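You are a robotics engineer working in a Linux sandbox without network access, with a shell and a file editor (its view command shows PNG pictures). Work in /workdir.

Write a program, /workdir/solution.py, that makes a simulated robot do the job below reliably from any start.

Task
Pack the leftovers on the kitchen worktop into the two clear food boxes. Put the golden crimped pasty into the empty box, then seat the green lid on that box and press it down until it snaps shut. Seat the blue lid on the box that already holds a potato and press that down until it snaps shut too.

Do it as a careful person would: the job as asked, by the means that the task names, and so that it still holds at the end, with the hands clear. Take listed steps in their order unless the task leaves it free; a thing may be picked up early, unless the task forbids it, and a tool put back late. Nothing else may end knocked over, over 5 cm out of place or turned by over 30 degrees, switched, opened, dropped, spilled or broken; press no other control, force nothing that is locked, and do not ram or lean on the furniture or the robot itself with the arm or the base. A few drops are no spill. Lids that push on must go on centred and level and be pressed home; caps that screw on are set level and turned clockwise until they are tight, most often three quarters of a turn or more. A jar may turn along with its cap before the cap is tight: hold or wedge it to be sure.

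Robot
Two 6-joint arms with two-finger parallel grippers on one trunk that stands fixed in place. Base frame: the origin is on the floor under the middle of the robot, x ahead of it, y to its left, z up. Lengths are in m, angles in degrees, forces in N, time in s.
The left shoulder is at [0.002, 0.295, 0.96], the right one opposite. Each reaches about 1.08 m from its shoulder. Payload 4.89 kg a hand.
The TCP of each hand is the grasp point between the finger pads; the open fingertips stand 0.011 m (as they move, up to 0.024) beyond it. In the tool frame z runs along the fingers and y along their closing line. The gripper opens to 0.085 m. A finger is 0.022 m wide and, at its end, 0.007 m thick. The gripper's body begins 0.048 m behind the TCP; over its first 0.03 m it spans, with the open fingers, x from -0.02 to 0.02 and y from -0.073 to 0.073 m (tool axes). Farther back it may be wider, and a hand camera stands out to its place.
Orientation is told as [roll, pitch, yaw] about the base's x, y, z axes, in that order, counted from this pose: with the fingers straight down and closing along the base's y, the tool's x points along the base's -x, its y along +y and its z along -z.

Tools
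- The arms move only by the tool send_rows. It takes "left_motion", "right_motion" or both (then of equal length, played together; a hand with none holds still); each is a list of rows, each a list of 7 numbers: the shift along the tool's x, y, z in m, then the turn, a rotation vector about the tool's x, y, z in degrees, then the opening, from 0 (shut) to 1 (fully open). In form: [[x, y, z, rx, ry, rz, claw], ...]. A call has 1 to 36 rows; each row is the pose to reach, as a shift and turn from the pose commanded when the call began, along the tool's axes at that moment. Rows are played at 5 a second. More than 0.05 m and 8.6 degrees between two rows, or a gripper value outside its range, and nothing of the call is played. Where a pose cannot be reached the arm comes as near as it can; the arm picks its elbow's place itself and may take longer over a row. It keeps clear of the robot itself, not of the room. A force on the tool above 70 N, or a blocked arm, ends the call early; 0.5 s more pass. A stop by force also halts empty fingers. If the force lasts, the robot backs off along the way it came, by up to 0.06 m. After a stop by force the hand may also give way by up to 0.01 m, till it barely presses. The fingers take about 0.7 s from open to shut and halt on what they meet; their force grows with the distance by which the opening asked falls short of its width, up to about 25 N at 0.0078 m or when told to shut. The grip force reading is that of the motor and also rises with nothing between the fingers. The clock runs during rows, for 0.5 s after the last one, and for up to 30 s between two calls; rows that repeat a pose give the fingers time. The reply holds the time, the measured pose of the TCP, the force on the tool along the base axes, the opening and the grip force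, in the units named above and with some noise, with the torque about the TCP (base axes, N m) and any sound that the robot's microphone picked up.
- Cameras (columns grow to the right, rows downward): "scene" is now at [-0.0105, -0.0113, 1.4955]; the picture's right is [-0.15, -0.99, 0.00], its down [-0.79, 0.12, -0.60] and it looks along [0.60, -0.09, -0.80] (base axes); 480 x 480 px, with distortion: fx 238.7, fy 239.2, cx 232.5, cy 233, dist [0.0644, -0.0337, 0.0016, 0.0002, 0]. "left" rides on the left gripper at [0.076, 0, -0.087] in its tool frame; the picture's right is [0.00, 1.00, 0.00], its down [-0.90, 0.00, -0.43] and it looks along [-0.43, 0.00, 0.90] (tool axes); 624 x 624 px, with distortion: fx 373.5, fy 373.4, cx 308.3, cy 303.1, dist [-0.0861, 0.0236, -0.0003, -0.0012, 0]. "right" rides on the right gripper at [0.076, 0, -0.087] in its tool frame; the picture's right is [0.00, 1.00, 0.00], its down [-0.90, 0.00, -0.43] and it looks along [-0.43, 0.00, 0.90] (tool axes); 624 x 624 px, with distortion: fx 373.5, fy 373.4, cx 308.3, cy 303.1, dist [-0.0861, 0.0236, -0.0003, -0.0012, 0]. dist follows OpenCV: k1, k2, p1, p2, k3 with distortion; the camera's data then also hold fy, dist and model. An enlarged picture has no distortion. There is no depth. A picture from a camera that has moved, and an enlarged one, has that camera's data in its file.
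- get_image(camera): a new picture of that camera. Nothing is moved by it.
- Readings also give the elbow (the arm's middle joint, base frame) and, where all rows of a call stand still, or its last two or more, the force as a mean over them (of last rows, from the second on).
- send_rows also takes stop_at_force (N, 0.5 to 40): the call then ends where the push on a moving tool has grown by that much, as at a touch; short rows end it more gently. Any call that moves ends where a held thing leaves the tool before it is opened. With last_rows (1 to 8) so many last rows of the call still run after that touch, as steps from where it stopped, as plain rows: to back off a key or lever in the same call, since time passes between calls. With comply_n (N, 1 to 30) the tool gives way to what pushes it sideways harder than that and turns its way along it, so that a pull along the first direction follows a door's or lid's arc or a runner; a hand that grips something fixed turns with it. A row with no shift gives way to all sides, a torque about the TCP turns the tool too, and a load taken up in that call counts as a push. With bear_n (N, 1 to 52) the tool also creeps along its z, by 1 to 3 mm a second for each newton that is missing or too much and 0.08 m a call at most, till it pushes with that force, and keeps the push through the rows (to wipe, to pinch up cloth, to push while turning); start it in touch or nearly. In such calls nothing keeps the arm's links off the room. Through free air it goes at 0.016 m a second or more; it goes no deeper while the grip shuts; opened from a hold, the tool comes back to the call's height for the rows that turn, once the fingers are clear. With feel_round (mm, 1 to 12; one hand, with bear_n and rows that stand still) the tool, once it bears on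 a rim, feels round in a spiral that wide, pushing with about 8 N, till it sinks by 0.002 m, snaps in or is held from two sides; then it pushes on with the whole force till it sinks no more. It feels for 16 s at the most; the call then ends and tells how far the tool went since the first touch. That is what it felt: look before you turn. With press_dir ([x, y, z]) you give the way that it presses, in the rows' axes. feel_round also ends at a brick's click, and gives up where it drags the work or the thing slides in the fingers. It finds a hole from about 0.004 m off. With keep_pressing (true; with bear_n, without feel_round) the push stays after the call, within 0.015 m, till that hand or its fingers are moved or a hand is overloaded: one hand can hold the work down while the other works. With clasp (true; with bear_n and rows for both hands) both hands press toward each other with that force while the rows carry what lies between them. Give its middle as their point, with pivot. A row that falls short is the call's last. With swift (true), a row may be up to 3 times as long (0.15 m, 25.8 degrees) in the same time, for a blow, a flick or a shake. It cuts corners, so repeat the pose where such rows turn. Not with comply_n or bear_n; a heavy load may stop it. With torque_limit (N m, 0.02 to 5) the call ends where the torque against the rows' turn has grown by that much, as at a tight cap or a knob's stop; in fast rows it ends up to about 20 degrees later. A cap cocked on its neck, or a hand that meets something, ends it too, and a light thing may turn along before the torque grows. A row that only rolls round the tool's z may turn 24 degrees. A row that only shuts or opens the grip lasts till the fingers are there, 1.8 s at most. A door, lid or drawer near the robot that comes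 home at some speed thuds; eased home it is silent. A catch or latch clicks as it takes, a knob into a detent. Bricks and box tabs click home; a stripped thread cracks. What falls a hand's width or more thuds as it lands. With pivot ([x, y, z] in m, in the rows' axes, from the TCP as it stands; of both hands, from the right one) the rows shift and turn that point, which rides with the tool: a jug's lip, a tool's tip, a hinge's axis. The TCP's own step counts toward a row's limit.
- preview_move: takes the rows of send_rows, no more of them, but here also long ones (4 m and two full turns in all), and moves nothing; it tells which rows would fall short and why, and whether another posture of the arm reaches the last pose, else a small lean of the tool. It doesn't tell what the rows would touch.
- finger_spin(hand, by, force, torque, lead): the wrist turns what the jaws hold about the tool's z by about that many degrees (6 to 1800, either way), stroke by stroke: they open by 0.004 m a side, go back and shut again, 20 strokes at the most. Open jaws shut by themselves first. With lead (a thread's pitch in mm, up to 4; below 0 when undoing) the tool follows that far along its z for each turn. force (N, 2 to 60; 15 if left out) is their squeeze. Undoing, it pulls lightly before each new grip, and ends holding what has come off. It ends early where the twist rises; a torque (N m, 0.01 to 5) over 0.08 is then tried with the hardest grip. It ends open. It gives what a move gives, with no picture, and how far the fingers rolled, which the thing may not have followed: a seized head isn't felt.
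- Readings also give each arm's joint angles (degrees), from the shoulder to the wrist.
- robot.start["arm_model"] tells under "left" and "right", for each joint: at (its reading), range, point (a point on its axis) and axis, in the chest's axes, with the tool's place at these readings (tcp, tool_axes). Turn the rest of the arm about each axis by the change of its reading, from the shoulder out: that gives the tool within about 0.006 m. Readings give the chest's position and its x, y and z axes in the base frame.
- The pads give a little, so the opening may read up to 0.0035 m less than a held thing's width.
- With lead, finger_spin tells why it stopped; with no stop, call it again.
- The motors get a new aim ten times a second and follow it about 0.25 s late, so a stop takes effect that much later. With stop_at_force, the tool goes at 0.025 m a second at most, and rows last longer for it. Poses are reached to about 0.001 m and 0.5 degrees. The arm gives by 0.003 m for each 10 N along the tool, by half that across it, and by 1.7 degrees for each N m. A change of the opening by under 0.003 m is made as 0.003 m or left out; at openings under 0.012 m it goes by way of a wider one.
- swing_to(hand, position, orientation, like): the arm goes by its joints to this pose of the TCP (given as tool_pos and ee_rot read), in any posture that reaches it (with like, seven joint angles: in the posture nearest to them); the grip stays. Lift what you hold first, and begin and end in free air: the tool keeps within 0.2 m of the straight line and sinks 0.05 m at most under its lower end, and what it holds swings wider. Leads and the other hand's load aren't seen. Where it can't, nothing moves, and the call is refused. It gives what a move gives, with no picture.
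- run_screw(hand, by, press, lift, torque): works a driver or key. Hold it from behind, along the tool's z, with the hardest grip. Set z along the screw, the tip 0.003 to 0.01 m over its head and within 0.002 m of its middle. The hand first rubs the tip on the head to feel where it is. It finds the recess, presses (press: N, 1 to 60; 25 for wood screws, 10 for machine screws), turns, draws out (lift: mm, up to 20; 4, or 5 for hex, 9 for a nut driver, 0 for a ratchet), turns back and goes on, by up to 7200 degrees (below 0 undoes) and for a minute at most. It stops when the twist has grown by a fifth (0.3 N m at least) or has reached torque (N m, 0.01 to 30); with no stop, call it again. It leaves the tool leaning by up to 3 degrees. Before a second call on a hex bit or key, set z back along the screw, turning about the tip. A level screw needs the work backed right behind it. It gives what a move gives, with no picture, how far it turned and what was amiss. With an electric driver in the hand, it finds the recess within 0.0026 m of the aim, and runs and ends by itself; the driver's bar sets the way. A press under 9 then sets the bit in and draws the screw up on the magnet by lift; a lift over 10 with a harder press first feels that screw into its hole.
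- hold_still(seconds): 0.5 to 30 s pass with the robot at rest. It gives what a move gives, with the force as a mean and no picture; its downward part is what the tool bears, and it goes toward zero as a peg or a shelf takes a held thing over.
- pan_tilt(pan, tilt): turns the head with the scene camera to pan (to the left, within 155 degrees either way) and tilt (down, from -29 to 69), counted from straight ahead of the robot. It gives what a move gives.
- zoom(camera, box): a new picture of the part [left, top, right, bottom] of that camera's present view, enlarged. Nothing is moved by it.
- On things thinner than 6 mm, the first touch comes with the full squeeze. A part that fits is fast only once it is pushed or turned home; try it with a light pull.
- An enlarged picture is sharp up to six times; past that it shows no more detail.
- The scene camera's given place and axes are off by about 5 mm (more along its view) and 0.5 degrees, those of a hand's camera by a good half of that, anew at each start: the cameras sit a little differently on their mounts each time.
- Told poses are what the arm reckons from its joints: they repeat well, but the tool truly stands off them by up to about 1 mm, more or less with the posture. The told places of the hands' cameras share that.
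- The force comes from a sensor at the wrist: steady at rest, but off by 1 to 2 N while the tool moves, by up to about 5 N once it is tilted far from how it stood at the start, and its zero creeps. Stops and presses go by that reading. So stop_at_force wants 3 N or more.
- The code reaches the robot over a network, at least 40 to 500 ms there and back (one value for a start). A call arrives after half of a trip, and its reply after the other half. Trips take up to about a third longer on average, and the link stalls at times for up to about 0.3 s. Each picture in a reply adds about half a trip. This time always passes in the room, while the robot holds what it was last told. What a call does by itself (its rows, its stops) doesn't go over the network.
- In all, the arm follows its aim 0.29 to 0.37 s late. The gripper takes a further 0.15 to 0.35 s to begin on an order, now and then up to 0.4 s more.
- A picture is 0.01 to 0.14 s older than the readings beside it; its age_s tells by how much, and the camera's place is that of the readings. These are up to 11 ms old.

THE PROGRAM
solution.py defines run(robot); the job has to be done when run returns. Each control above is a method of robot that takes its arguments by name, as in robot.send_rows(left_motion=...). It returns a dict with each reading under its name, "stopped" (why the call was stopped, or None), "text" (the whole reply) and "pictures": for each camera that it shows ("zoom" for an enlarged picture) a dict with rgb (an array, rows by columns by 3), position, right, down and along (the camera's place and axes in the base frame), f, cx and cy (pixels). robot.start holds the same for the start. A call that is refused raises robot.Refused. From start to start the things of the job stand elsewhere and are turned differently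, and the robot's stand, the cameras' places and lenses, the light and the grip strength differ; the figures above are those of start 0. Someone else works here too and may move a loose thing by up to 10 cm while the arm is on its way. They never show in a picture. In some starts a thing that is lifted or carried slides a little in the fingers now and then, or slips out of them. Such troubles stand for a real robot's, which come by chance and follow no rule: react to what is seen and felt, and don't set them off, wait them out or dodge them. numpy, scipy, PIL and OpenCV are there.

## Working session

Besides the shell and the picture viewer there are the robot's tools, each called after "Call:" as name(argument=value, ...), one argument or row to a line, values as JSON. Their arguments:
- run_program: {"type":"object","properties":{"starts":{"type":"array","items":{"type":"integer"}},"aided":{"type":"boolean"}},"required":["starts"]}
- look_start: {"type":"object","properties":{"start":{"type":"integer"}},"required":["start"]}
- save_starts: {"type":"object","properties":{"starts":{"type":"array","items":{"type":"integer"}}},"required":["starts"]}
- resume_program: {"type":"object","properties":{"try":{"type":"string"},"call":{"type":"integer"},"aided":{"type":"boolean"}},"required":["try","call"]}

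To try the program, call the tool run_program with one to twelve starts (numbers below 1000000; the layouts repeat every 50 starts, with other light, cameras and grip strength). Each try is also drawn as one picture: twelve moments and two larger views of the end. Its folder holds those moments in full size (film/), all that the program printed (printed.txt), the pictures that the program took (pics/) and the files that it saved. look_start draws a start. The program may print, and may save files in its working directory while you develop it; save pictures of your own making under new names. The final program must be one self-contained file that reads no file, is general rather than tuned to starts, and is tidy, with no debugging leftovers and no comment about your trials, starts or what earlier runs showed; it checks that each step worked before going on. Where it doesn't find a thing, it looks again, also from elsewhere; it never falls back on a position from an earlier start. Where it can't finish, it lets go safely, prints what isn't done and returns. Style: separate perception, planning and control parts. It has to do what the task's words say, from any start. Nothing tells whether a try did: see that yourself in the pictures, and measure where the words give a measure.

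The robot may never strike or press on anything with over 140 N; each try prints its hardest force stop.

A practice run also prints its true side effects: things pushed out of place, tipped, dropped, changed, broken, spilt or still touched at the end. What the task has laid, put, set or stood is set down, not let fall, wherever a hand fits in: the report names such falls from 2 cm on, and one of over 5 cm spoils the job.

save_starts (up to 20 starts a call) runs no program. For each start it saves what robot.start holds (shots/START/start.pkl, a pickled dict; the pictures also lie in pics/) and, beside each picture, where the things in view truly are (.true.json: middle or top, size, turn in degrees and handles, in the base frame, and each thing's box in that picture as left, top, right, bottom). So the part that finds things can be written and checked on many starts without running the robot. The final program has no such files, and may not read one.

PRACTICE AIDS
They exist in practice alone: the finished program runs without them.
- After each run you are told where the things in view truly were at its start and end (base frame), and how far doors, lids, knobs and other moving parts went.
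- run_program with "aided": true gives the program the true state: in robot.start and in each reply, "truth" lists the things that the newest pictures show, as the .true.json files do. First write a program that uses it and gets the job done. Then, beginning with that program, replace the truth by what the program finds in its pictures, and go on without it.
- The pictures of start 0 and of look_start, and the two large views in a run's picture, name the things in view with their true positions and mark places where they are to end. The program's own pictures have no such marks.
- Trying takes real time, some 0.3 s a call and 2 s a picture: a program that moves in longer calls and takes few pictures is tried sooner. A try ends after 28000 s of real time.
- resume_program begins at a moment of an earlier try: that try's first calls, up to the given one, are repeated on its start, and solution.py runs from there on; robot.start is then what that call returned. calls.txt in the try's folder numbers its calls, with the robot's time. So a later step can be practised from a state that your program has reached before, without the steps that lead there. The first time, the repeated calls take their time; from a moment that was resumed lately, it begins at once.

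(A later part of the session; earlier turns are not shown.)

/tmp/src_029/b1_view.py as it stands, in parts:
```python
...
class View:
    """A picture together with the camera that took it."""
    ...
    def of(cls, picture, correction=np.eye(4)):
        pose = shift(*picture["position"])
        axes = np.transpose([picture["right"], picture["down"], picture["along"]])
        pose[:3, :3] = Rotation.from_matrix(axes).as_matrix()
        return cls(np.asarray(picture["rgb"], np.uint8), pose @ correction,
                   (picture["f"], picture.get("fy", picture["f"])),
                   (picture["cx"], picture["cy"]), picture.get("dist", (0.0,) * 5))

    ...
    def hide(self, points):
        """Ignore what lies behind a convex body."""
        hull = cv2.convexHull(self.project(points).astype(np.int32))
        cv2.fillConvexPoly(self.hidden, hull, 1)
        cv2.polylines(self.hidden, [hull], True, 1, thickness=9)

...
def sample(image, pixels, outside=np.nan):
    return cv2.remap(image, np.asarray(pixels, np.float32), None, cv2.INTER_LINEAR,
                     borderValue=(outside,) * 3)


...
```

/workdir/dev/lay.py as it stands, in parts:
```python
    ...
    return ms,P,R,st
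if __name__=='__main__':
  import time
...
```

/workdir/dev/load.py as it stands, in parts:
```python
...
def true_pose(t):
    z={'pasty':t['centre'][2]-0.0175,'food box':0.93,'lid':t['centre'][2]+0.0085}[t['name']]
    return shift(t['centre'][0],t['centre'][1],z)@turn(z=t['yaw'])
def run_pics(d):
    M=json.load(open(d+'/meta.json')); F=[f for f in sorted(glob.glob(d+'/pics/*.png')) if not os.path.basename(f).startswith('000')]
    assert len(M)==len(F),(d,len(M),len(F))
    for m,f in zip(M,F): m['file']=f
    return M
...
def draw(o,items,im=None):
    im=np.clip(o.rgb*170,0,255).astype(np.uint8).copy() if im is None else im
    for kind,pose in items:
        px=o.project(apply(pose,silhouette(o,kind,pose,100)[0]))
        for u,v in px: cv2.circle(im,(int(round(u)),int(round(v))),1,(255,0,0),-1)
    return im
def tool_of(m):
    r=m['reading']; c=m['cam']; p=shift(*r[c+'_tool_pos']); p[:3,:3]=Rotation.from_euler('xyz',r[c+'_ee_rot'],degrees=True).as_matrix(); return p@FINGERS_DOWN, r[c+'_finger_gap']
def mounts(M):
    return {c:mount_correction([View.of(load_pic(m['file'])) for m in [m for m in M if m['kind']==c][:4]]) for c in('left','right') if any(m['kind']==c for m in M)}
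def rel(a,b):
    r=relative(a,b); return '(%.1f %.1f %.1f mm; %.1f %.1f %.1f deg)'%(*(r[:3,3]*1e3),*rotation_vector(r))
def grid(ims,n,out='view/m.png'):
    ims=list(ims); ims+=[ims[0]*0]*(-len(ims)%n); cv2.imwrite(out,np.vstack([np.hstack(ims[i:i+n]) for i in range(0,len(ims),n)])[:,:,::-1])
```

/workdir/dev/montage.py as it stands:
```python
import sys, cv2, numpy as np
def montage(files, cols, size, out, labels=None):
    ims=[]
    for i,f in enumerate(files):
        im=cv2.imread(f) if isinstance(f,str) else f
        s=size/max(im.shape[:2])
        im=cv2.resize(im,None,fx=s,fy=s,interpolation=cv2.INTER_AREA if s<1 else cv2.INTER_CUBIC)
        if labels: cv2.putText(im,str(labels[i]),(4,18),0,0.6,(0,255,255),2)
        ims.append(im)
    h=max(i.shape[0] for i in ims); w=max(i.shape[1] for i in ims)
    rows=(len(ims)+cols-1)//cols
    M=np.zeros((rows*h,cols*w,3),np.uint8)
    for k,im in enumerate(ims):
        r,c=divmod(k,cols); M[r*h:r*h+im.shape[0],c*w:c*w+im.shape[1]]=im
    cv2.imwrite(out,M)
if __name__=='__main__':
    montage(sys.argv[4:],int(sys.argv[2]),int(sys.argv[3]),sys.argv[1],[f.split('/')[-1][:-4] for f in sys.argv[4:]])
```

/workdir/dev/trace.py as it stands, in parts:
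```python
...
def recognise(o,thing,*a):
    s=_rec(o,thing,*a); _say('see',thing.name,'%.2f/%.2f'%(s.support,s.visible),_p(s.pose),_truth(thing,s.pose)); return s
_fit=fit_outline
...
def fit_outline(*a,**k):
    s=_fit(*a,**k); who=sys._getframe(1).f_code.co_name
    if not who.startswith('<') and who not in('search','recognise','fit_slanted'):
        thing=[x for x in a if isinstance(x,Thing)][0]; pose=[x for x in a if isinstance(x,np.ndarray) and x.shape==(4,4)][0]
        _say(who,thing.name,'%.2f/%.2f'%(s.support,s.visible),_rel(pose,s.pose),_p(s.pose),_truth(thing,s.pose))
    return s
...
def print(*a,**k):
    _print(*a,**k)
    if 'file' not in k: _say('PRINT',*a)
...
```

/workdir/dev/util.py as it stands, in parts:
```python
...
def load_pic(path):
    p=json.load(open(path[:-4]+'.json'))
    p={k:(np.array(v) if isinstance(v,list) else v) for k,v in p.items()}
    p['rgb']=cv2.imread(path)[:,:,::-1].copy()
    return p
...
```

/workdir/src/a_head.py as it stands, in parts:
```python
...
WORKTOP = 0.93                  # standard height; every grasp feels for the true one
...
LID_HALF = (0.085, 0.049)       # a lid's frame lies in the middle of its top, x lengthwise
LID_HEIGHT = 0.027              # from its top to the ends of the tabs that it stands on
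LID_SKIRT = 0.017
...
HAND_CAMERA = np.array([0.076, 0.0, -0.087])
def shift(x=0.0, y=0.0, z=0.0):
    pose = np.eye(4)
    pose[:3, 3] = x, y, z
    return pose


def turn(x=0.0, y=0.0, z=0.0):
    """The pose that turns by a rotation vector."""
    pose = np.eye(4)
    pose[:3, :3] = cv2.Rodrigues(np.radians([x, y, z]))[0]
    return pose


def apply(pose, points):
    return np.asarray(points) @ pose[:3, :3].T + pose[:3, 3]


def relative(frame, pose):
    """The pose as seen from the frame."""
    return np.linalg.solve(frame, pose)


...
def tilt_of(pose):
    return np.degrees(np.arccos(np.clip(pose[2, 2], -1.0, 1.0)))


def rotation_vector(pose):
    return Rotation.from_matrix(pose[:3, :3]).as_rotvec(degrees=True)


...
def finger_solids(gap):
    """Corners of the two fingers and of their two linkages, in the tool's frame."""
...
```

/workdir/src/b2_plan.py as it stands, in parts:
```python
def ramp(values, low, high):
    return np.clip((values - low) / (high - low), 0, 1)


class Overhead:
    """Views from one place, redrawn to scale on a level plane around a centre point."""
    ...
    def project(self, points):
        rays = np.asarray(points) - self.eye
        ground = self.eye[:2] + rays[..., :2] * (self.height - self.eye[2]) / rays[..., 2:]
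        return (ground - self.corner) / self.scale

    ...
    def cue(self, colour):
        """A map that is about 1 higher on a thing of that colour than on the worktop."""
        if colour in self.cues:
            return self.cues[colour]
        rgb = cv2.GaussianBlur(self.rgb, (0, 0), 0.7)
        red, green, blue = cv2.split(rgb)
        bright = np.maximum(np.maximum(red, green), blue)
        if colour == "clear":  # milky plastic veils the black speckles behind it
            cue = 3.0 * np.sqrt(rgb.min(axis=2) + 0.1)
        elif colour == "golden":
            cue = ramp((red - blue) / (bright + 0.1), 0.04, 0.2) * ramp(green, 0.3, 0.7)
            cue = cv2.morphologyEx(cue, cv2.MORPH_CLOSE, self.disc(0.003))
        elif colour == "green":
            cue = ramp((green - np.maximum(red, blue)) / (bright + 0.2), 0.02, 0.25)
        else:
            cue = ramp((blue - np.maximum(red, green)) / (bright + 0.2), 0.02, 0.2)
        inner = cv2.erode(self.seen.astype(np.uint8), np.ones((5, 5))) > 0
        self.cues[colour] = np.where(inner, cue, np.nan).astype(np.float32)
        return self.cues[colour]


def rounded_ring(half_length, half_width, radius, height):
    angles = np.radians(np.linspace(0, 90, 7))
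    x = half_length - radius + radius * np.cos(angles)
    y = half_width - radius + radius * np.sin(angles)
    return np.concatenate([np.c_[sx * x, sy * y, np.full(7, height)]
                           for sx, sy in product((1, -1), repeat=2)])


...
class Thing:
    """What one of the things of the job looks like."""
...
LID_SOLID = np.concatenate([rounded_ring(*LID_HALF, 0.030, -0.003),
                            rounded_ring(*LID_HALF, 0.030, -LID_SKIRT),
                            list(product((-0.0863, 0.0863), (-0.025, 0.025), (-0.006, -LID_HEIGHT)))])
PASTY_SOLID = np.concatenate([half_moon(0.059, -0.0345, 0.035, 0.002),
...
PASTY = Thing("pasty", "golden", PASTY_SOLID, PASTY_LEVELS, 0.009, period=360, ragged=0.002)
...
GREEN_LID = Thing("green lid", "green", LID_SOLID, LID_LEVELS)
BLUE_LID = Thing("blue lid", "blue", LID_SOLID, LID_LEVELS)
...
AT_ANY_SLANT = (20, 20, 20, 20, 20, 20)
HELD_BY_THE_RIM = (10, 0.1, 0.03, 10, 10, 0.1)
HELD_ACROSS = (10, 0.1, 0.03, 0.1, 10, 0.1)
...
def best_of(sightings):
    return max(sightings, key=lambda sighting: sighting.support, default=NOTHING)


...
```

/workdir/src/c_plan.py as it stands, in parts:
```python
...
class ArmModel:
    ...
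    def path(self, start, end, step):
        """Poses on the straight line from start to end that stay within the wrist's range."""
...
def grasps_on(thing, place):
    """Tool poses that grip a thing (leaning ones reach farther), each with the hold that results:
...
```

View /workdir/view/m.png

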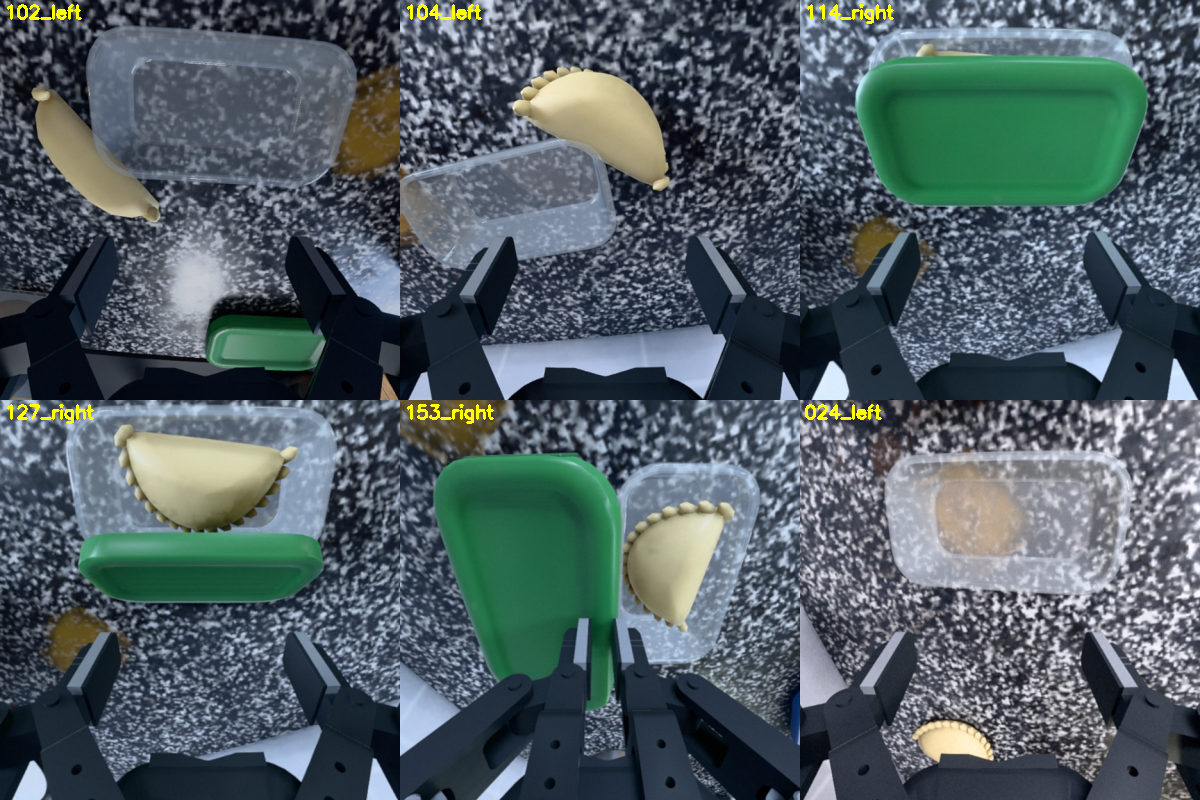

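```bash
cd /workdir
cat > dev/t15.py <<'EOF'
# in-hand lid fits against truth
from load import *
def inhand(runs):
  for r in runs:
    M=run_pics(r); C=mounts(M)
    for m in M:
        if m['kind'] not in('left','right'): continue
        tool,gap=tool_of(m)
        if not .011<gap<.0135 or m['reading'][m['cam']+'_grasp_force']<5: continue
        ts=[t for t in m['truth'] if t['name']=='lid']
        if not ts: continue
        t=min(ts,key=lambda t:np.linalg.norm(t['centre'][:2]-tool[:2,3]))
        v=View.of(load_pic(m['file']),C[m['cam']])
        for b in apply(tool,finger_solids(gap)): v.hide(b)
        tp=true_pose(t); px=v.project(tp[:3,3]).astype(int).clip(0,623); c=v.rgb[px[1],px[0]]; th=GREEN_LID if c[1]>c[2] else BLUE_LID
        holds=[h for g,h in grasps_on(th,tp)]
        hold=min(holds,key=lambda h:np.linalg.norm((tool@np.linalg.inv(h))[:3,3]-tp[:3,3])+.002*abs(np.degrees((tool@np.linalg.inv(h))[2,0])))
        yield r,m,t,v,th,tool,gap,hold
if __name__=='__main__':
  ims=[]; last=None
  for r,m,t,v,th,tool,gap,hold in inhand(sys.argv[1:]):
        if last is not None and np.allclose(last,tool): continue
        last=tool
        e=tool@np.linalg.inv(hold); o=Overhead([v],e[:3,3],.18,.0005)
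        s=fit_outline(o,th,e,HELD_BY_THE_RIM,apply(hold,[0,0,.023]))
        c=apply(np.linalg.inv(s.pose),t['centre'])*1e3+[0,0,8.5]; c0=apply(np.linalg.inv(e),t['centre'])*1e3+[0,0,8.5]
        camx=np.sign(apply(hold,HAND_CAMERA)[0])
        print(m['file'][9:-4],th.colour[0],'%.2f/%.2f'%(s.support,s.visible),rel(e,s.pose),'true-fit %5.1f %5.1f %5.1f'%(c[0]*camx,c[1],c[2]),'true-nominal %5.1f %5.1f %5.1f'%(c0[0]*camx,c0[1],c0[2]),'t %.0f/%d'%(tilt_of(s.pose),t['tilt']))
        if len(ims)<6:
            ims.append(draw(o,[(th,s.pose)])[160:560,160:560]); ims.append(np.repeat((np.nan_to_num(o.cue(th.colour),nan=.3)*255).astype(np.uint8)[160:560,160:560,None],3,2))
  grid(ims[0::2]+ims[1::2],3)
EOF
python3 dev/t15.py runs/034_start{1,2,4}
```

```text
start1/pics/097_right g 0.39/0.52 (2.6 0.0 -1.2 mm; -1.6 4.3 -0.0 deg) true-fit   1.5   0.9   0.6 true-nominal  -0.6   0.7  -0.5 t 5/0
start1/pics/099_right g 0.46/0.56 (1.5 0.0 -0.7 mm; -1.0 -1.5 0.0 deg) true-fit   1.2   0.3   1.3 true-nominal  -0.5   0.2   0.5 t 2/0
start1/pics/103_right g 0.47/0.56 (2.7 0.0 -0.4 mm; -0.5 0.5 -0.0 deg) true-fit   1.4   0.2   0.7 true-nominal  -1.2   0.2   0.3 t 1/0
start1/pics/153_right g 0.59/0.59 (-1.1 -1.2 -11.0 mm; -14.8 -1.1 0.0 deg) true-fit   1.4  -0.6   0.8 true-nominal   0.4  -3.7  -9.8 t 15/16
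start1/pics/155_right g 0.58/0.59 (0.7 1.1 -10.5 mm; 14.1 0.8 0.0 deg) true-fit   1.1   0.2   0.0 true-nominal   0.5   3.4 -10.1 t 14/16
start1/pics/159_right g 0.61/0.61 (-1.5 -1.1 -10.7 mm; -14.4 -0.6 0.0 deg) true-fit   1.9  -0.5   0.2 true-nominal   0.5  -3.7 -10.1 t 0/1
start1/pics/165_right g 0.61/0.61 (-1.0 -1.1 -10.4 mm; -14.0 -0.6 0.0 deg) true-fit   1.3  -1.2   0.3 true-nominal   0.3  -4.2  -9.5 t 3/2
start1/pics/170_right g 0.62/0.62 (-0.9 -0.9 -9.7 mm; -13.1 -0.9 -0.0 deg) true-fit   1.5  -0.4   0.9 true-nominal   0.7  -3.0  -8.6 t 1/0
start1/pics/201_right b 0.55/0.56 (1.0 0.0 -0.1 mm; 0.2 -0.1 -0.0 deg) true-fit   1.6  -0.1   0.8 true-nominal   0.5  -0.1   0.6 t 0/0
start1/pics/204_right b 0.53/0.53 (0.5 0.1 0.7 mm; -1.0 -0.1 -0.1 deg) true-fit   1.0   0.4   0.3 true-nominal   0.5   0.3   1.0 t 1/0
start1/pics/207_right b 0.55/0.55 (0.3 0.0 0.5 mm; -0.6 0.2 -0.1 deg) true-fit   0.5   0.2  -0.4 true-nominal   0.2   0.2   0.1 t 1/0
start1/pics/210_right b 0.52/0.56 (1.0 0.0 -0.1 mm; 0.1 -0.0 -0.0 deg) true-fit   1.9   0.6   0.6 true-nominal   0.9   0.6   0.5 t 0/0
start1/pics/214_right b 0.54/0.58 (0.7 -0.0 -0.5 mm; 0.6 0.2 -0.0 deg) true-fit   1.0   0.2   0.7 true-nominal   0.3   0.3   0.3 t 2/2
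start1/pics/219_right b 0.55/0.56 (0.9 0.0 -0.1 mm; 0.2 0.0 -0.0 deg) true-fit   1.7   0.6   1.1 true-nominal   0.8   0.6   0.9 t 0/0
start2/pics/071_left g 0.46/0.47 (1.4 0.0 0.5 mm; -0.6 -0.2 -0.0 deg) true-fit   1.0   0.4  -0.7 true-nominal  -0.4   0.3  -0.2 t 1/0
start2/pics/074_left g 0.44/0.45 (1.5 0.0 0.6 mm; -0.7 0.0 0.0 deg) true-fit   0.7   0.4  -0.1 true-nominal  -0.8   0.3   0.4 t 1/0
start2/pics/077_left g 0.44/0.45 (-1.4 -0.0 0.5 mm; 0.6 -0.2 -0.0 deg) true-fit   1.2  -0.1   0.2 true-nominal  -0.2  -0.1   0.6 t 0/0
start2/pics/084_left g 0.44/0.45 (-1.5 -0.0 0.4 mm; 0.5 -0.1 0.0 deg) true-fit   1.4  -0.9  -0.2 true-nominal  -0.2  -0.9   0.2 t 4/3
start2/pics/089_left g 0.44/0.45 (-1.1 -0.0 0.3 mm; 0.4 -0.1 -0.0 deg) true-fit   0.3  -0.1   0.5 true-nominal  -0.9  -0.1   0.8 t 0/0
start2/pics/125_left b 0.50/0.53 (1.7 0.0 -0.9 mm; -1.2 -0.2 0.0 deg) true-fit   1.0  -0.2   0.1 true-nominal  -0.7  -0.3  -0.8 t 1/0
start2/pics/128_left b 0.50/0.52 (1.1 0.0 -0.7 mm; -1.0 0.2 0.0 deg) true-fit   1.2  -0.4   0.5 true-nominal   0.2  -0.5  -0.3 t 1/0
start2/pics/131_left b 0.52/0.53 (1.7 0.0 -1.0 mm; -1.3 -0.2 0.0 deg) true-fit   1.3   0.2   0.2 true-nominal  -0.4   0.1  -0.8 t 2/1
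start2/pics/138_left b 0.53/0.56 (1.8 0.0 -0.9 mm; -1.2 0.0 0.0 deg) true-fit   1.0   0.3   0.1 true-nominal  -0.9   0.2  -0.8 t 2/3
start2/pics/142_left b 0.50/0.52 (1.7 0.0 -0.6 mm; -0.8 -0.2 0.0 deg) true-fit   1.0   0.4   0.6 true-nominal  -0.7   0.4   0.0 t 1/0
start4/pics/117_right g 0.50/0.56 (0.5 0.0 -0.6 mm; -0.8 0.5 0.0 deg) true-fit   1.0   0.3  -0.1 true-nominal   0.5   0.2  -0.7 t 1/0
start4/pics/120_right g 0.53/0.58 (-0.5 -0.0 -0.3 mm; 0.4 -1.1 0.0 deg) true-fit   1.4   0.0  -0.2 true-nominal   1.1   0.1  -0.5 t 1/0
start4/pics/123_right g 0.56/0.58 (0.1 -0.0 0.2 mm; 0.3 0.8 0.0 deg) true-fit   0.5   0.4  -0.7 true-nominal   0.6   0.4  -0.5 t 1/0
start4/pics/130_right g 0.55/0.58 (-0.5 -0.0 -0.9 mm; 1.2 -0.9 0.0 deg) true-fit   1.0   0.2  -0.9 true-nominal   0.7   0.3  -1.7 t 2/2
start4/pics/134_right g 0.56/0.58 (0.5 -0.0 -0.1 mm; -0.1 0.6 0.0 deg) true-fit   1.4  -0.3  -0.3 true-nominal   1.0  -0.3  -0.4 t 1/0
start4/pics/169_right b 0.58/0.58 (2.0 0.0 -0.2 mm; 0.2 0.1 -0.0 deg) true-fit   1.5   0.4   0.4 true-nominal  -0.5   0.4   0.2 t 0/0
start4/pics/171_right b 0.58/0.58 (1.7 0.0 0.1 mm; -0.1 -0.2 -0.0 deg) true-fit   1.6  -0.1   0.5 true-nominal  -0.1  -0.1   0.6 t 0/0
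start4/pics/194_right b 0.58/0.58 (1.0 0.0 0.1 mm; -0.1 -0.1 -0.0 deg) true-fit   1.4  -0.2  -0.3 true-nominal   0.4  -0.2  -0.2 t 0/0
start4/pics/196_right b 0.58/0.58 (-0.8 -0.0 0.2 mm; 0.2 0.3 -0.0 deg) true-fit   0.7  -0.2   0.3 true-nominal  -0.1  -0.2   0.4 t 1/1
start4/pics/199_right b 0.55/0.58 (-1.1 -0.0 0.2 mm; 0.2 0.2 -0.0 deg) true-fit   1.5   0.0  -0.2 true-nominal   0.3   0.1  -0.1 t 1/1
start4/pics/205_right b 0.56/0.58 (-1.2 0.0 -0.1 mm; -0.2 0.1 -0.0 deg) true-fit   1.3  -0.7   0.7 true-nominal   0.2  -0.8   0.6 t 3/3
start4/pics/210_right b 0.56/0.58 (1.2 -0.0 -0.3 mm; 0.5 0.1 -0.0 deg) true-fit   1.2   0.0   0.8 true-nominal   0.0   0.1   0.4 t 0/0
```

View /workdir/view/m.png

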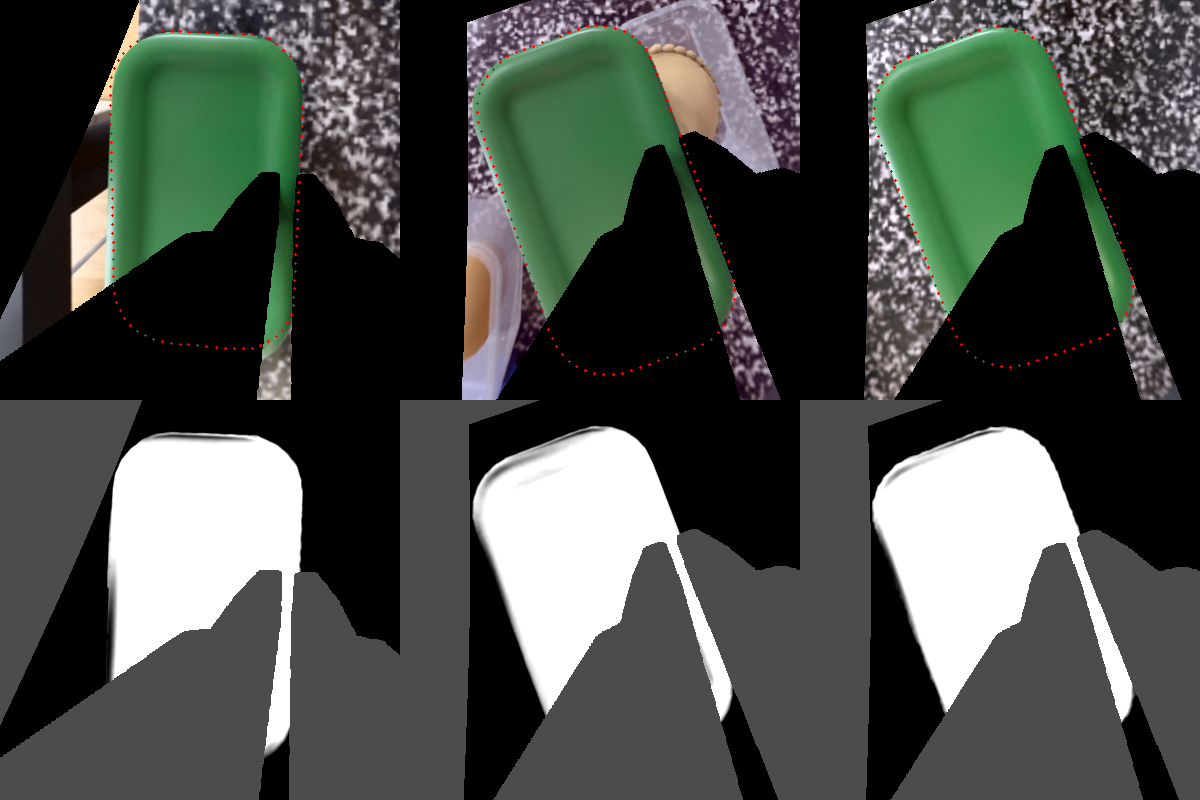

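```bash
cd /workdir && cat > dev/t16.py <<'EOF'
from t15 import *
import load
if not os.path.exists('/tmp/inhand.pkl'):
    D=[]; last=None
    for r,m,t,v,th,tool,gap,hold in inhand(sorted(glob.glob('runs/034_start[1-5]'))+['runs/029_start0','runs/029_start19']):
        if last is not None and np.allclose(last,tool): continue
        last=tool
        if sum(d[0]==r for d in D)>=11: continue
        e=tool@np.linalg.inv(hold); o=Overhead([v],e[:3,3],.12,.0005)
        D.append((r,t,o.__dict__,th.colour,e,hold))
    pickle.dump(D,open('/tmp/inhand.pkl','wb'))
D=pickle.load(open('/tmp/inhand.pkl','rb'))
def cue(o,colour,lo,hi,eps=.2):
    rgb=cv2.GaussianBlur(o.rgb,(0,0),.7); r,g,b=cv2.split(rgb); br=rgb.max(2)
    c=ramp(((g-np.maximum(r,b)) if colour=='green' else (b-np.maximum(r,g)))/(br+eps),lo,hi)
    inner=cv2.erode(o.seen.astype(np.uint8),np.ones((5,5)))>0
    return np.where(inner,c,np.nan).astype(np.float32)
def test(name,solid,lo,hi):
    E=[]
    for r,t,od,col,e,hold in D:
        o=Overhead.__new__(Overhead); o.__dict__.update(od); o.cues={col:cue(o,col,lo,hi)}
        s=fit_outline(o,Thing('',col,solid,()),e,HELD_BY_THE_RIM,apply(hold,[0,0,.023]))
        c=apply(np.linalg.inv(s.pose),t['centre'])*1e3+[0,0,8.5]; camx=np.sign(apply(hold,HAND_CAMERA)[0]); sd=np.sign(hold[1,3]); rv=rotation_vector(relative(e,s.pose))
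        E.append([c[0]*camx,c[1]*sd,c[2],tilt_of(s.pose)-t['tilt'],s.agreement])
    E=np.array(E); print(name,lo,hi,'mean',E.mean(0),'sd',E.std(0),'max',abs(E[:,:4]).max(0),'%.2f'%E[:,4].min())
def solid(tx=.085,tb=.0863,z=-.003,tz=-.006):
    return np.concatenate([rounded_ring(*LID_HALF,.03,z),rounded_ring(*LID_HALF,.03,-LID_SKIRT),list(product((-tx,tx),(-.025,.025),(tz,))),list(product((-tb,tb),(-.025,.025),(-LID_HEIGHT,)))])
print(len(D))
test('now',LID_SOLID,.02,.23)
test('now',LID_SOLID,.02,.12)
for tx in (.084,):
  for lo,hi in((.02,.23),(.02,.12),(.03,.08)): test('tx%.4f'%tx,solid(tx),lo,hi)
test('z.005',solid(.084,z=-.005),.02,.12)
test('z.002',solid(.084,z=-.002),.02,.12)
EOF
python3 dev/t16.py
```

```text
75
now 0.02 0.23 mean [0.98 0.29 0.15 0.35 0.96] sd [0.64 0.61 0.55 1.12 0.06] max [2.3  1.95 1.33 4.54] 0.75
now 0.02 0.12 mean [0.97 0.3  0.05 0.36 0.97] sd [0.66 0.61 0.54 1.1  0.05] max [2.31 1.96 1.27 4.33] 0.76
tx0.0840 0.02 0.23 mean [0.1  0.29 0.12 0.3  0.94] sd [0.72 0.62 0.54 1.07 0.06] max [1.88 1.96 1.36 4.45] 0.73
tx0.0840 0.02 0.12 mean [0.11 0.31 0.03 0.32 0.96] sd [0.71 0.62 0.52 1.11 0.05] max [2.01 1.97 1.34 4.33] 0.73
tx0.0840 0.03 0.08 mean [0.11 0.31 0.01 0.34 0.96] sd [0.71 0.62 0.52 1.09 0.05] max [2.04 1.96 1.36 4.19] 0.74
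z.005 0.02 0.12 mean [ 0.21  0.44 -0.79  0.94  0.96] sd [0.74 0.62 0.53 1.51 0.04] max [1.96 2.1  2.17 4.4 ] 0.82
z.002 0.02 0.12 mean [0.06 0.24 0.45 0.25 0.96] sd [0.69 0.62 0.53 1.02 0.06] max [1.96 1.9  1.48 4.06] 0.71
```

```bash
cd /workdir && python3 - <<'EOF'
p='dev/t16.py'; s=open(p).read()
s=s[:s.index("print(len(D))")]+'''
for r,t,od,col,e,hold in D:
    c=apply(np.linalg.inv(e),t['centre'])*1e3+[0,0,8.5]
    if abs(c).max()>1.6: print(r[5:],col,c,t['tilt'],end=' | ')
print()
for pl in (10,3,1,.5):
    HELD_BY_THE_RIM=(10,.1,.03,10,pl,.1); test('play %s'%pl,solid(.08),.02,.15)
'''
open(p,'w').write(s)
EOF
python3 dev/t16.py
```

```text
034_start1 green [ 0.42 -3.71 -9.79] 16 | 034_start1 green [ -0.54   3.38 -10.12] 16 | 034_start1 green [  0.46  -3.68 -10.07] 1 | 034_start1 green [ 0.35 -4.17 -9.53] 2 | 034_start1 green [ 0.69 -3.01 -8.55] 0 | 034_start3 green [ 0.24  1.37 -3.46] 8 | 034_start3 green [ 0.37  1.58 -3.32] 7 | 034_start3 green [ 0.52  1.6  -4.01] 5 | 034_start3 green [ -0.23  -5.18 -14.79] 23 | 034_start3 green [  0.51  -5.26 -14.85] 23 | 034_start3 green [  0.26  -5.34 -13.99] 22 | 034_start3 green [ -4.     5.33 -14.21] 1 | 034_start3 green [ -4.29   5.2  -12.79] 3 | 034_start3 green [ -4.42   5.42 -12.93] 1 | 034_start4 green [ 0.74  0.35 -1.75] 2 | 034_start5 green [-1.65  0.13  0.07] 0 | 034_start5 green [-1.64  1.52  0.35] 1 | 034_start5 green [-1.99  0.95  0.19] 0 | 034_start5 green [-2.11  0.45  0.36] 3 | 034_start5 green [ 1.8  -1.08  1.18] 0 | 034_start5 blue [ 1.14  1.82 -0.3 ] 0 | 034_start5 blue [ 2.02  1.15 -0.09] 1 | 034_start5 blue [-1.11 -1.86  0.51] 0 | 034_start5 blue [1.79 1.48 0.93] 0 | 
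play 10 0.02 0.15 mean [0.11 0.3  0.05 0.31 0.95] sd [0.7  0.61 0.53 1.14 0.06] max [1.93 1.96 1.36 4.76] 0.73
play 3 0.02 0.15 mean [0.11 0.3  0.04 0.31 0.96] sd [0.7  0.61 0.53 1.08 0.05] max [1.94 1.96 1.36 4.46] 0.76
play 1 0.02 0.15 mean [0.09 0.3  0.07 0.27 0.95] sd [0.68 0.62 0.54 1.02 0.06] max [1.97 1.96 1.38 4.  ] 0.69
play 0.5 0.02 0.15 mean [0.07 0.31 0.04 0.21 0.95] sd [0.69 0.61 0.55 1.02 0.06] max [1.99 1.97 1.38 3.63] 0.74
```

```bash
cd /workdir && python3 - <<'EOF'
p='src/b2_plan.py'; s=open(p).read()
s=s.replace("(-0.025, 0.025), (-0.006, -LID_HEIGHT)))])","(-0.025, 0.025), (-LID_HEIGHT,)))])")
s=s.replace("(bright + 0.2), 0.02, 0.25)","(bright + 0.2), 0.02, 0.18)").replace("(bright + 0.2), 0.02, 0.2)","(bright + 0.2), 0.02, 0.18)")
s=s.replace("HELD_BY_THE_RIM = (10, 0.1, 0.03, 10, 10, 0.1)","HELD_BY_THE_RIM = (10, 0.1, 0.03, 10, 2, 0.1)")
open(p,'w').write(s)
EOF
cat > dev/t17.py <<'EOF'
from load import *
for r in sorted(glob.glob('runs/034_start*')+glob.glob('runs/029_start*')):
    M=run_pics(r); n=0; seen=set()
    for m in M:
        if m['kind'] not in('left','right'): continue
        tool,gap=tool_of(m)
        if gap<.084: continue
        v=View.of(load_pic(m['file']))
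        for t in m['truth']:
            if t['name']!='food box': continue
            p=true_pose(t); px=v.project(apply(p,[0,0,.06]))
            if np.linalg.norm(px-[310,210])>45: continue
            o=Overhead([v],apply(p,[0,0,.061]),.18,.0005)
            spots=o.project(apply(p,[(x,y,.04) for x in np.linspace(-.015,.015,21) for y in np.linspace(-.008,.008,11)]))[None]
            g=o.rgb[...,1]; rough=abs(cv2.GaussianBlur(g,(0,0),1.2)-cv2.GaussianBlur(g,(0,0),3.5))
            gold=np.nanmean(sample(o.cue('golden'),spots))
            key=(round(gold),tuple(np.round(t['centre'],1)))
            if key in seen: continue
            seen.add(key)
            print(m['file'][5:],'gold %.2f'%gold,sample(o.rgb,spots).mean((0,1)),'rough %.4f / %.4f'%(np.median(sample(rough,spots)),np.median(rough[o.seen])))
EOF
python3 dev/t17.py
```

```text
029_start0/pics/022_right.png gold 0.00 [0.73 0.73 0.73] rough 0.0309 / 0.0466
029_start0/pics/053_right.png gold 1.00 [1.47 1.33 0.99] rough 0.0027 / 0.0492
029_start0/pics/160_right.png gold 0.00 [0.23 0.56 1.04] rough 0.0019 / 0.0314
029_start13/pics/040_right.png gold 0.02 [0.89 0.87 0.86] rough 0.0196 / 0.0526
029_start13/pics/234_right.png gold 1.00 [1.22 1.08 0.78] rough 0.0041 / 0.0236
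029_start19/pics/026_right.png gold 0.00 [0.77 0.78 0.79] rough 0.0284 / 0.0500
029_start19/pics/106_right.png gold 1.00 [1.43 1.33 1.03] rough 0.0031 / 0.0525
029_start19/pics/181_right.png gold 1.00 [1.1  0.94 0.58] rough 0.0045 / 0.0433
029_start19/pics/215_right.png gold 0.00 [0.2  0.51 0.96] rough 0.0032 / 0.0350
029_start4/pics/022_right.png gold 0.00 [0.73 0.74 0.75] rough 0.0240 / 0.0474
029_start4/pics/054_right.png gold 1.00 [1.34 1.21 0.88] rough 0.0035 / 0.0468
034_start1/pics/030_left.png gold 0.00 [0.82 0.83 0.84] rough 0.0343 / 0.0570
034_start1/pics/065_left.png gold 1.00 [1.33 1.21 0.89] rough 0.0024 / 0.0583
034_start1/pics/224_right.png gold 0.00 [0.22 0.5  0.92] rough 0.0014 / 0.0393
034_start2/pics/022_left.png gold 0.00 [0.83 0.85 0.86] rough 0.0294 / 0.0606
034_start2/pics/053_left.png gold 1.00 [1.49 1.35 1.03] rough 0.0018 / 0.0647
034_start2/pics/111_left.png gold 1.00 [1.06 0.88 0.56] rough 0.0025 / 0.0295
034_start2/pics/148_left.png gold 0.00 [0.21 0.5  0.94] rough 0.0012 / 0.0187
034_start3/pics/021_left.png gold 0.00 [0.75 0.76 0.77] rough 0.0384 / 0.0533
034_start3/pics/056_left.png gold 1.00 [1.36 1.23 0.9 ] rough 0.0038 / 0.0568
034_start3/pics/212_left.png gold 1.00 [0.99 0.84 0.54] rough 0.0025 / 0.0507
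034_start3/pics/243_left.png gold 0.00 [0.19 0.45 0.84] rough 0.0013 / 0.0467
034_start4/pics/022_right.png gold 0.00 [0.72 0.74 0.74] rough 0.0229 / 0.0474
034_start4/pics/078_right.png gold 1.00 [1.35 1.22 0.88] rough 0.0033 / 0.0471
034_start4/pics/181_right.png gold 1.00 [1.09 0.92 0.58] rough 0.0021 / 0.0439
034_start4/pics/215_right.png gold 0.00 [0.18 0.48 0.9 ] rough 0.0011 / 0.0379
034_start5/pics/024_left.png gold 0.91 [0.92 0.83 0.71] rough 0.0060 / 0.0548
034_start5/pics/041_right.png gold 0.31 [0.76 0.73 0.68] rough 0.0053 / 0.0521
034_start6/pics/022_right.png gold 0.07 [0.75 0.73 0.71] rough 0.0199 / 0.0542
```

```bash
cd /workdir && cat > dev/t18.py <<'EOF'
from load import *
import time
def slanted(overhead, thing, level_pose, rolls):
    sight, sightings = level_pose[:3, 3] - overhead.eye, []
    for roll in rolls:
        pose = level_pose @ shift(z=.013) @ turn(x=roll) @ shift(z=-.013)
        sunk = WORKTOP - apply(pose, thing.solid)[:, 2].min()
        rough = fit_outline(overhead, thing, shift(*sight * sunk / sight[2]) @ pose, AT_ANY_SLANT)
        sightings.append(fit_outline(overhead, thing, rough.pose, AT_ANY_SLANT))
    return sightings
L='029_start0/pics/053_right 029_start13/pics/234_right 029_start19/pics/106_right 029_start4/pics/054_right 034_start1/pics/065_left 034_start2/pics/053_left 034_start3/pics/056_left 034_start4/pics/078_right 034_start6/pics/104_left 034_start6/pics/102_left 034_start6/pics/132_left 034_start6/pics/081_right'.split()
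ims=[]
for l in L:
    r='runs/'+l.split('/')[0]; M=run_pics(r); m=[m for m in M if l in m['file']][0]; C=mounts([x for x in M if x['kind']==m['kind']])
    tool,gap=tool_of(m); v=View.of(load_pic(m['file']),C[m['cam']])
    for b in apply(tool,finger_solids(gap)): v.hide(b)
    t=[t for t in m['truth'] if t['name']=='pasty'][0]
    o=Overhead([v],(*t['centre'][:2],.94),.18,.0005)
    f=recognise(o,PASTY,PASTY.levels,{}); print(l,t['centre'],t['yaw'],t['tilt'],t['foot_top_z'],'flat %.2f z%.3f'%(f.support,f.pose[2,3]))
    S=slanted(o,PASTY,f.pose,(0,-50,50,-130,130,180))+slanted(o,PASTY,f.pose@turn(z=180),(0,-50,50,-130,130,180))
    for i in sorted(range(12),key=lambda i:-S[i].support)[:3]:
        s=S[i]; z=apply(s.pose,PASTY.solid)[:,2]
        print('    %2d %.2f'%(i,s.support),apply(s.pose,[0,0,.0175])*1e3-np.array(t['centre'])*1e3,'yaw %.0f tilt %.0f z %.3f %.3f'%(np.degrees(np.arctan2(s.pose[1,0],s.pose[0,0])),tilt_of(s.pose),z.min(),z.max()))
    ims.append(draw(o,[(PASTY,best_of(S).pose)])[210:510,210:510])
grid(ims,4)
EOF
python3 dev/t18.py
```

```text
029_start0/pics/053_right [0.578, -0.132, 0.962] 77.0 24 [0.926, 0.998] flat 0.85 z0.947
    10 0.88 [  7.37  -2.14 -16.01] yaw -98 tilt 148 z 0.924 0.992
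     1 0.88 [2.38 6.64 0.43] yaw 72 tilt 24 z 0.933 0.990
     9 0.88 [  7.39   0.67 -16.85] yaw -107 tilt 163 z 0.924 0.976
029_start13/pics/234_right [0.871, -0.078, 0.962] 50.0 23 [0.931, 0.992] flat 0.72 z0.930
     9 0.95 [  6.08  -5.32 -23.81] yaw -130 tilt 158 z 0.917 0.968
    11 0.95 [  6.11  -5.44 -23.02] yaw -130 tilt 158 z 0.918 0.968
     0 0.94 [ 0.18  0.25 -6.01] yaw 50 tilt 21 z 0.929 0.981
029_start19/pics/106_right [0.563, -0.04, 0.962] 89.0 25 [0.926, 0.999] flat 0.85 z0.947
     9 0.90 [  7.21   3.43 -16.39] yaw -95 tilt 164 z 0.925 0.976
     0 0.88 [ 2.45  4.62 -0.34] yaw 86 tilt 17 z 0.937 0.986
     2 0.88 [2.52 4.57 0.18] yaw 86 tilt 16 z 0.937 0.987
029_start4/pics/054_right [0.737, 0.017, 0.963] -23.0 24 [0.922, 1.004] flat 0.92 z0.947
     0 0.97 [10.71 -6.11  0.58] yaw -32 tilt 23 z 0.934 0.992
     2 0.97 [10.49 -6.04  0.59] yaw -32 tilt 23 z 0.935 0.992
    11 0.95 [  2.59  -8.46 -20.2 ] yaw 152 tilt 170 z 0.922 0.965
034_start1/pics/065_left [0.681, -0.042, 0.962] -116.0 24 [0.928, 0.997] flat 0.66 z0.930
     0 0.90 [0.71 3.42 3.09] yaw -115 tilt 26 z 0.935 0.994
     9 0.89 [ -8.71   3.42 -15.82] yaw 64 tilt 155 z 0.925 0.982
     1 0.89 [1.27 5.05 6.55] yaw -115 tilt 33 z 0.935 1.001
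034_start2/pics/053_left [0.651, 0.053, 0.963] 61.0 25 [0.924, 1.002] flat 0.86 z0.947
    10 0.95 [  7.18  -2.42 -14.01] yaw -115 tilt 149 z 0.927 0.996
    11 0.88 [  8.24   0.51 -17.26] yaw -125 tilt 164 z 0.924 0.977
     9 0.88 [  8.27   0.53 -17.27] yaw -125 tilt 164 z 0.924 0.978
034_start3/pics/056_left [0.703, -0.102, 0.961] -25.0 22 [0.927, 0.995] flat 0.66 z0.930
     9 0.98 [ -1.5   -7.54 -25.63] yaw 155 tilt 155 z 0.915 0.968
    11 0.98 [ -1.35  -7.73 -24.92] yaw 155 tilt 155 z 0.915 0.968
     0 0.97 [-0.13 -0.65 -0.62] yaw -25 tilt 20 z 0.934 0.986
034_start4/pics/078_right [0.737, 0.019, 0.963] -23.0 24 [0.921, 1.005] flat 0.94 z0.947
     1 0.96 [12.54 -6.03  1.79] yaw -33 tilt 25 z 0.935 0.994
     9 0.95 [  4.46  -9.15 -15.6 ] yaw 146 tilt 152 z 0.925 0.991
     2 0.93 [ 2.62 -5.87 -2.42] yaw -26 tilt 7 z 0.940 0.983
034_start6/pics/104_left [0.731, 0.032, 0.964] 48.0 57 [0.914, 1.014] flat 0.57 z0.930
     1 0.95 [ 1.14 -0.76  1.89] yaw 46 tilt 62 z 0.927 1.009
    11 0.92 [  9.41 -10.6  -16.7 ] yaw -130 tilt 133 z 0.925 0.987
     9 0.92 [  9.36 -10.61 -16.43] yaw -130 tilt 133 z 0.925 0.987
034_start6/pics/102_left [0.731, 0.032, 0.964] 48.0 57 [0.914, 1.014] flat 0.40 z0.930
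     0 0.75 [ 3.48 -4.89  1.04] yaw 53 tilt 64 z 0.926 1.011
     1 0.75 [ 3.56 -5.17  1.45] yaw 53 tilt 64 z 0.926 1.012
    10 0.72 [-12.88  18.84 -40.54] yaw -137 tilt 144 z 0.903 0.958
034_start6/pics/132_left [0.731, 0.032, 0.964] 48.0 57 [0.914, 1.014] flat 0.49 z0.930
     1 0.95 [ 1.43 -0.48  2.26] yaw 45 tilt 64 z 0.927 1.012
    11 0.91 [  8.81 -12.33 -17.02] yaw -130 tilt 133 z 0.924 0.985
     7 0.90 [  8.78 -12.51 -17.41] yaw -130 tilt 133 z 0.924 0.984
034_start6/pics/081_right [0.683, 0.146, 0.972] 52.0 0 [0.954, 0.989] flat 0.62 z0.947
     0 0.67 [ 3.54  2.08 -6.65] yaw 53 tilt 6 z 0.944 0.986
    10 0.64 [  2.21   2.58 -23.36] yaw -127 tilt 178 z 0.929 0.966
     2 0.64 [ 2.97  1.87 -4.89] yaw 53 tilt 5 z 0.947 0.987
```

View /workdir/view/m.png

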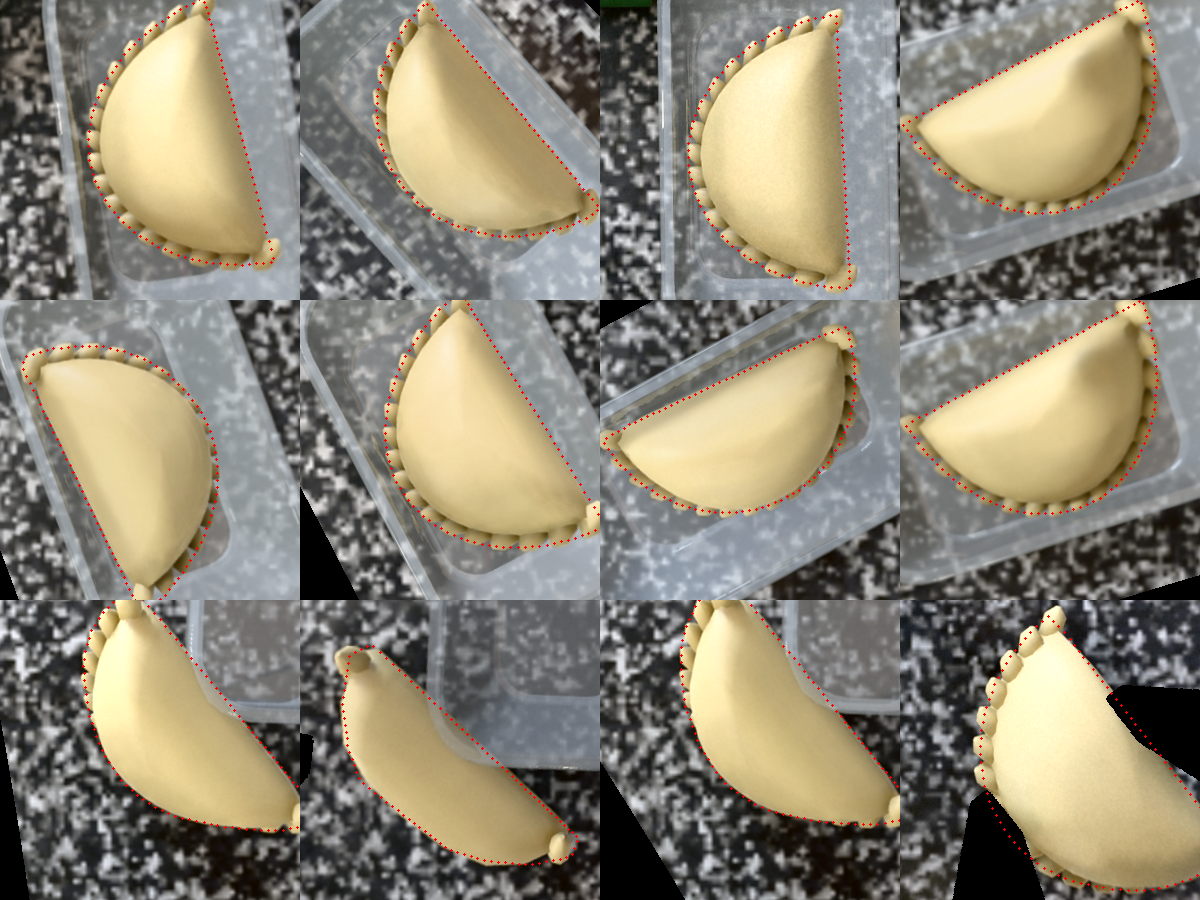

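```bash
cd /workdir && python3 dev/montage.py view/m.png 3 400 runs/034_start4/pics/{025,078,120}_right.png
```

```text
(no output)
```

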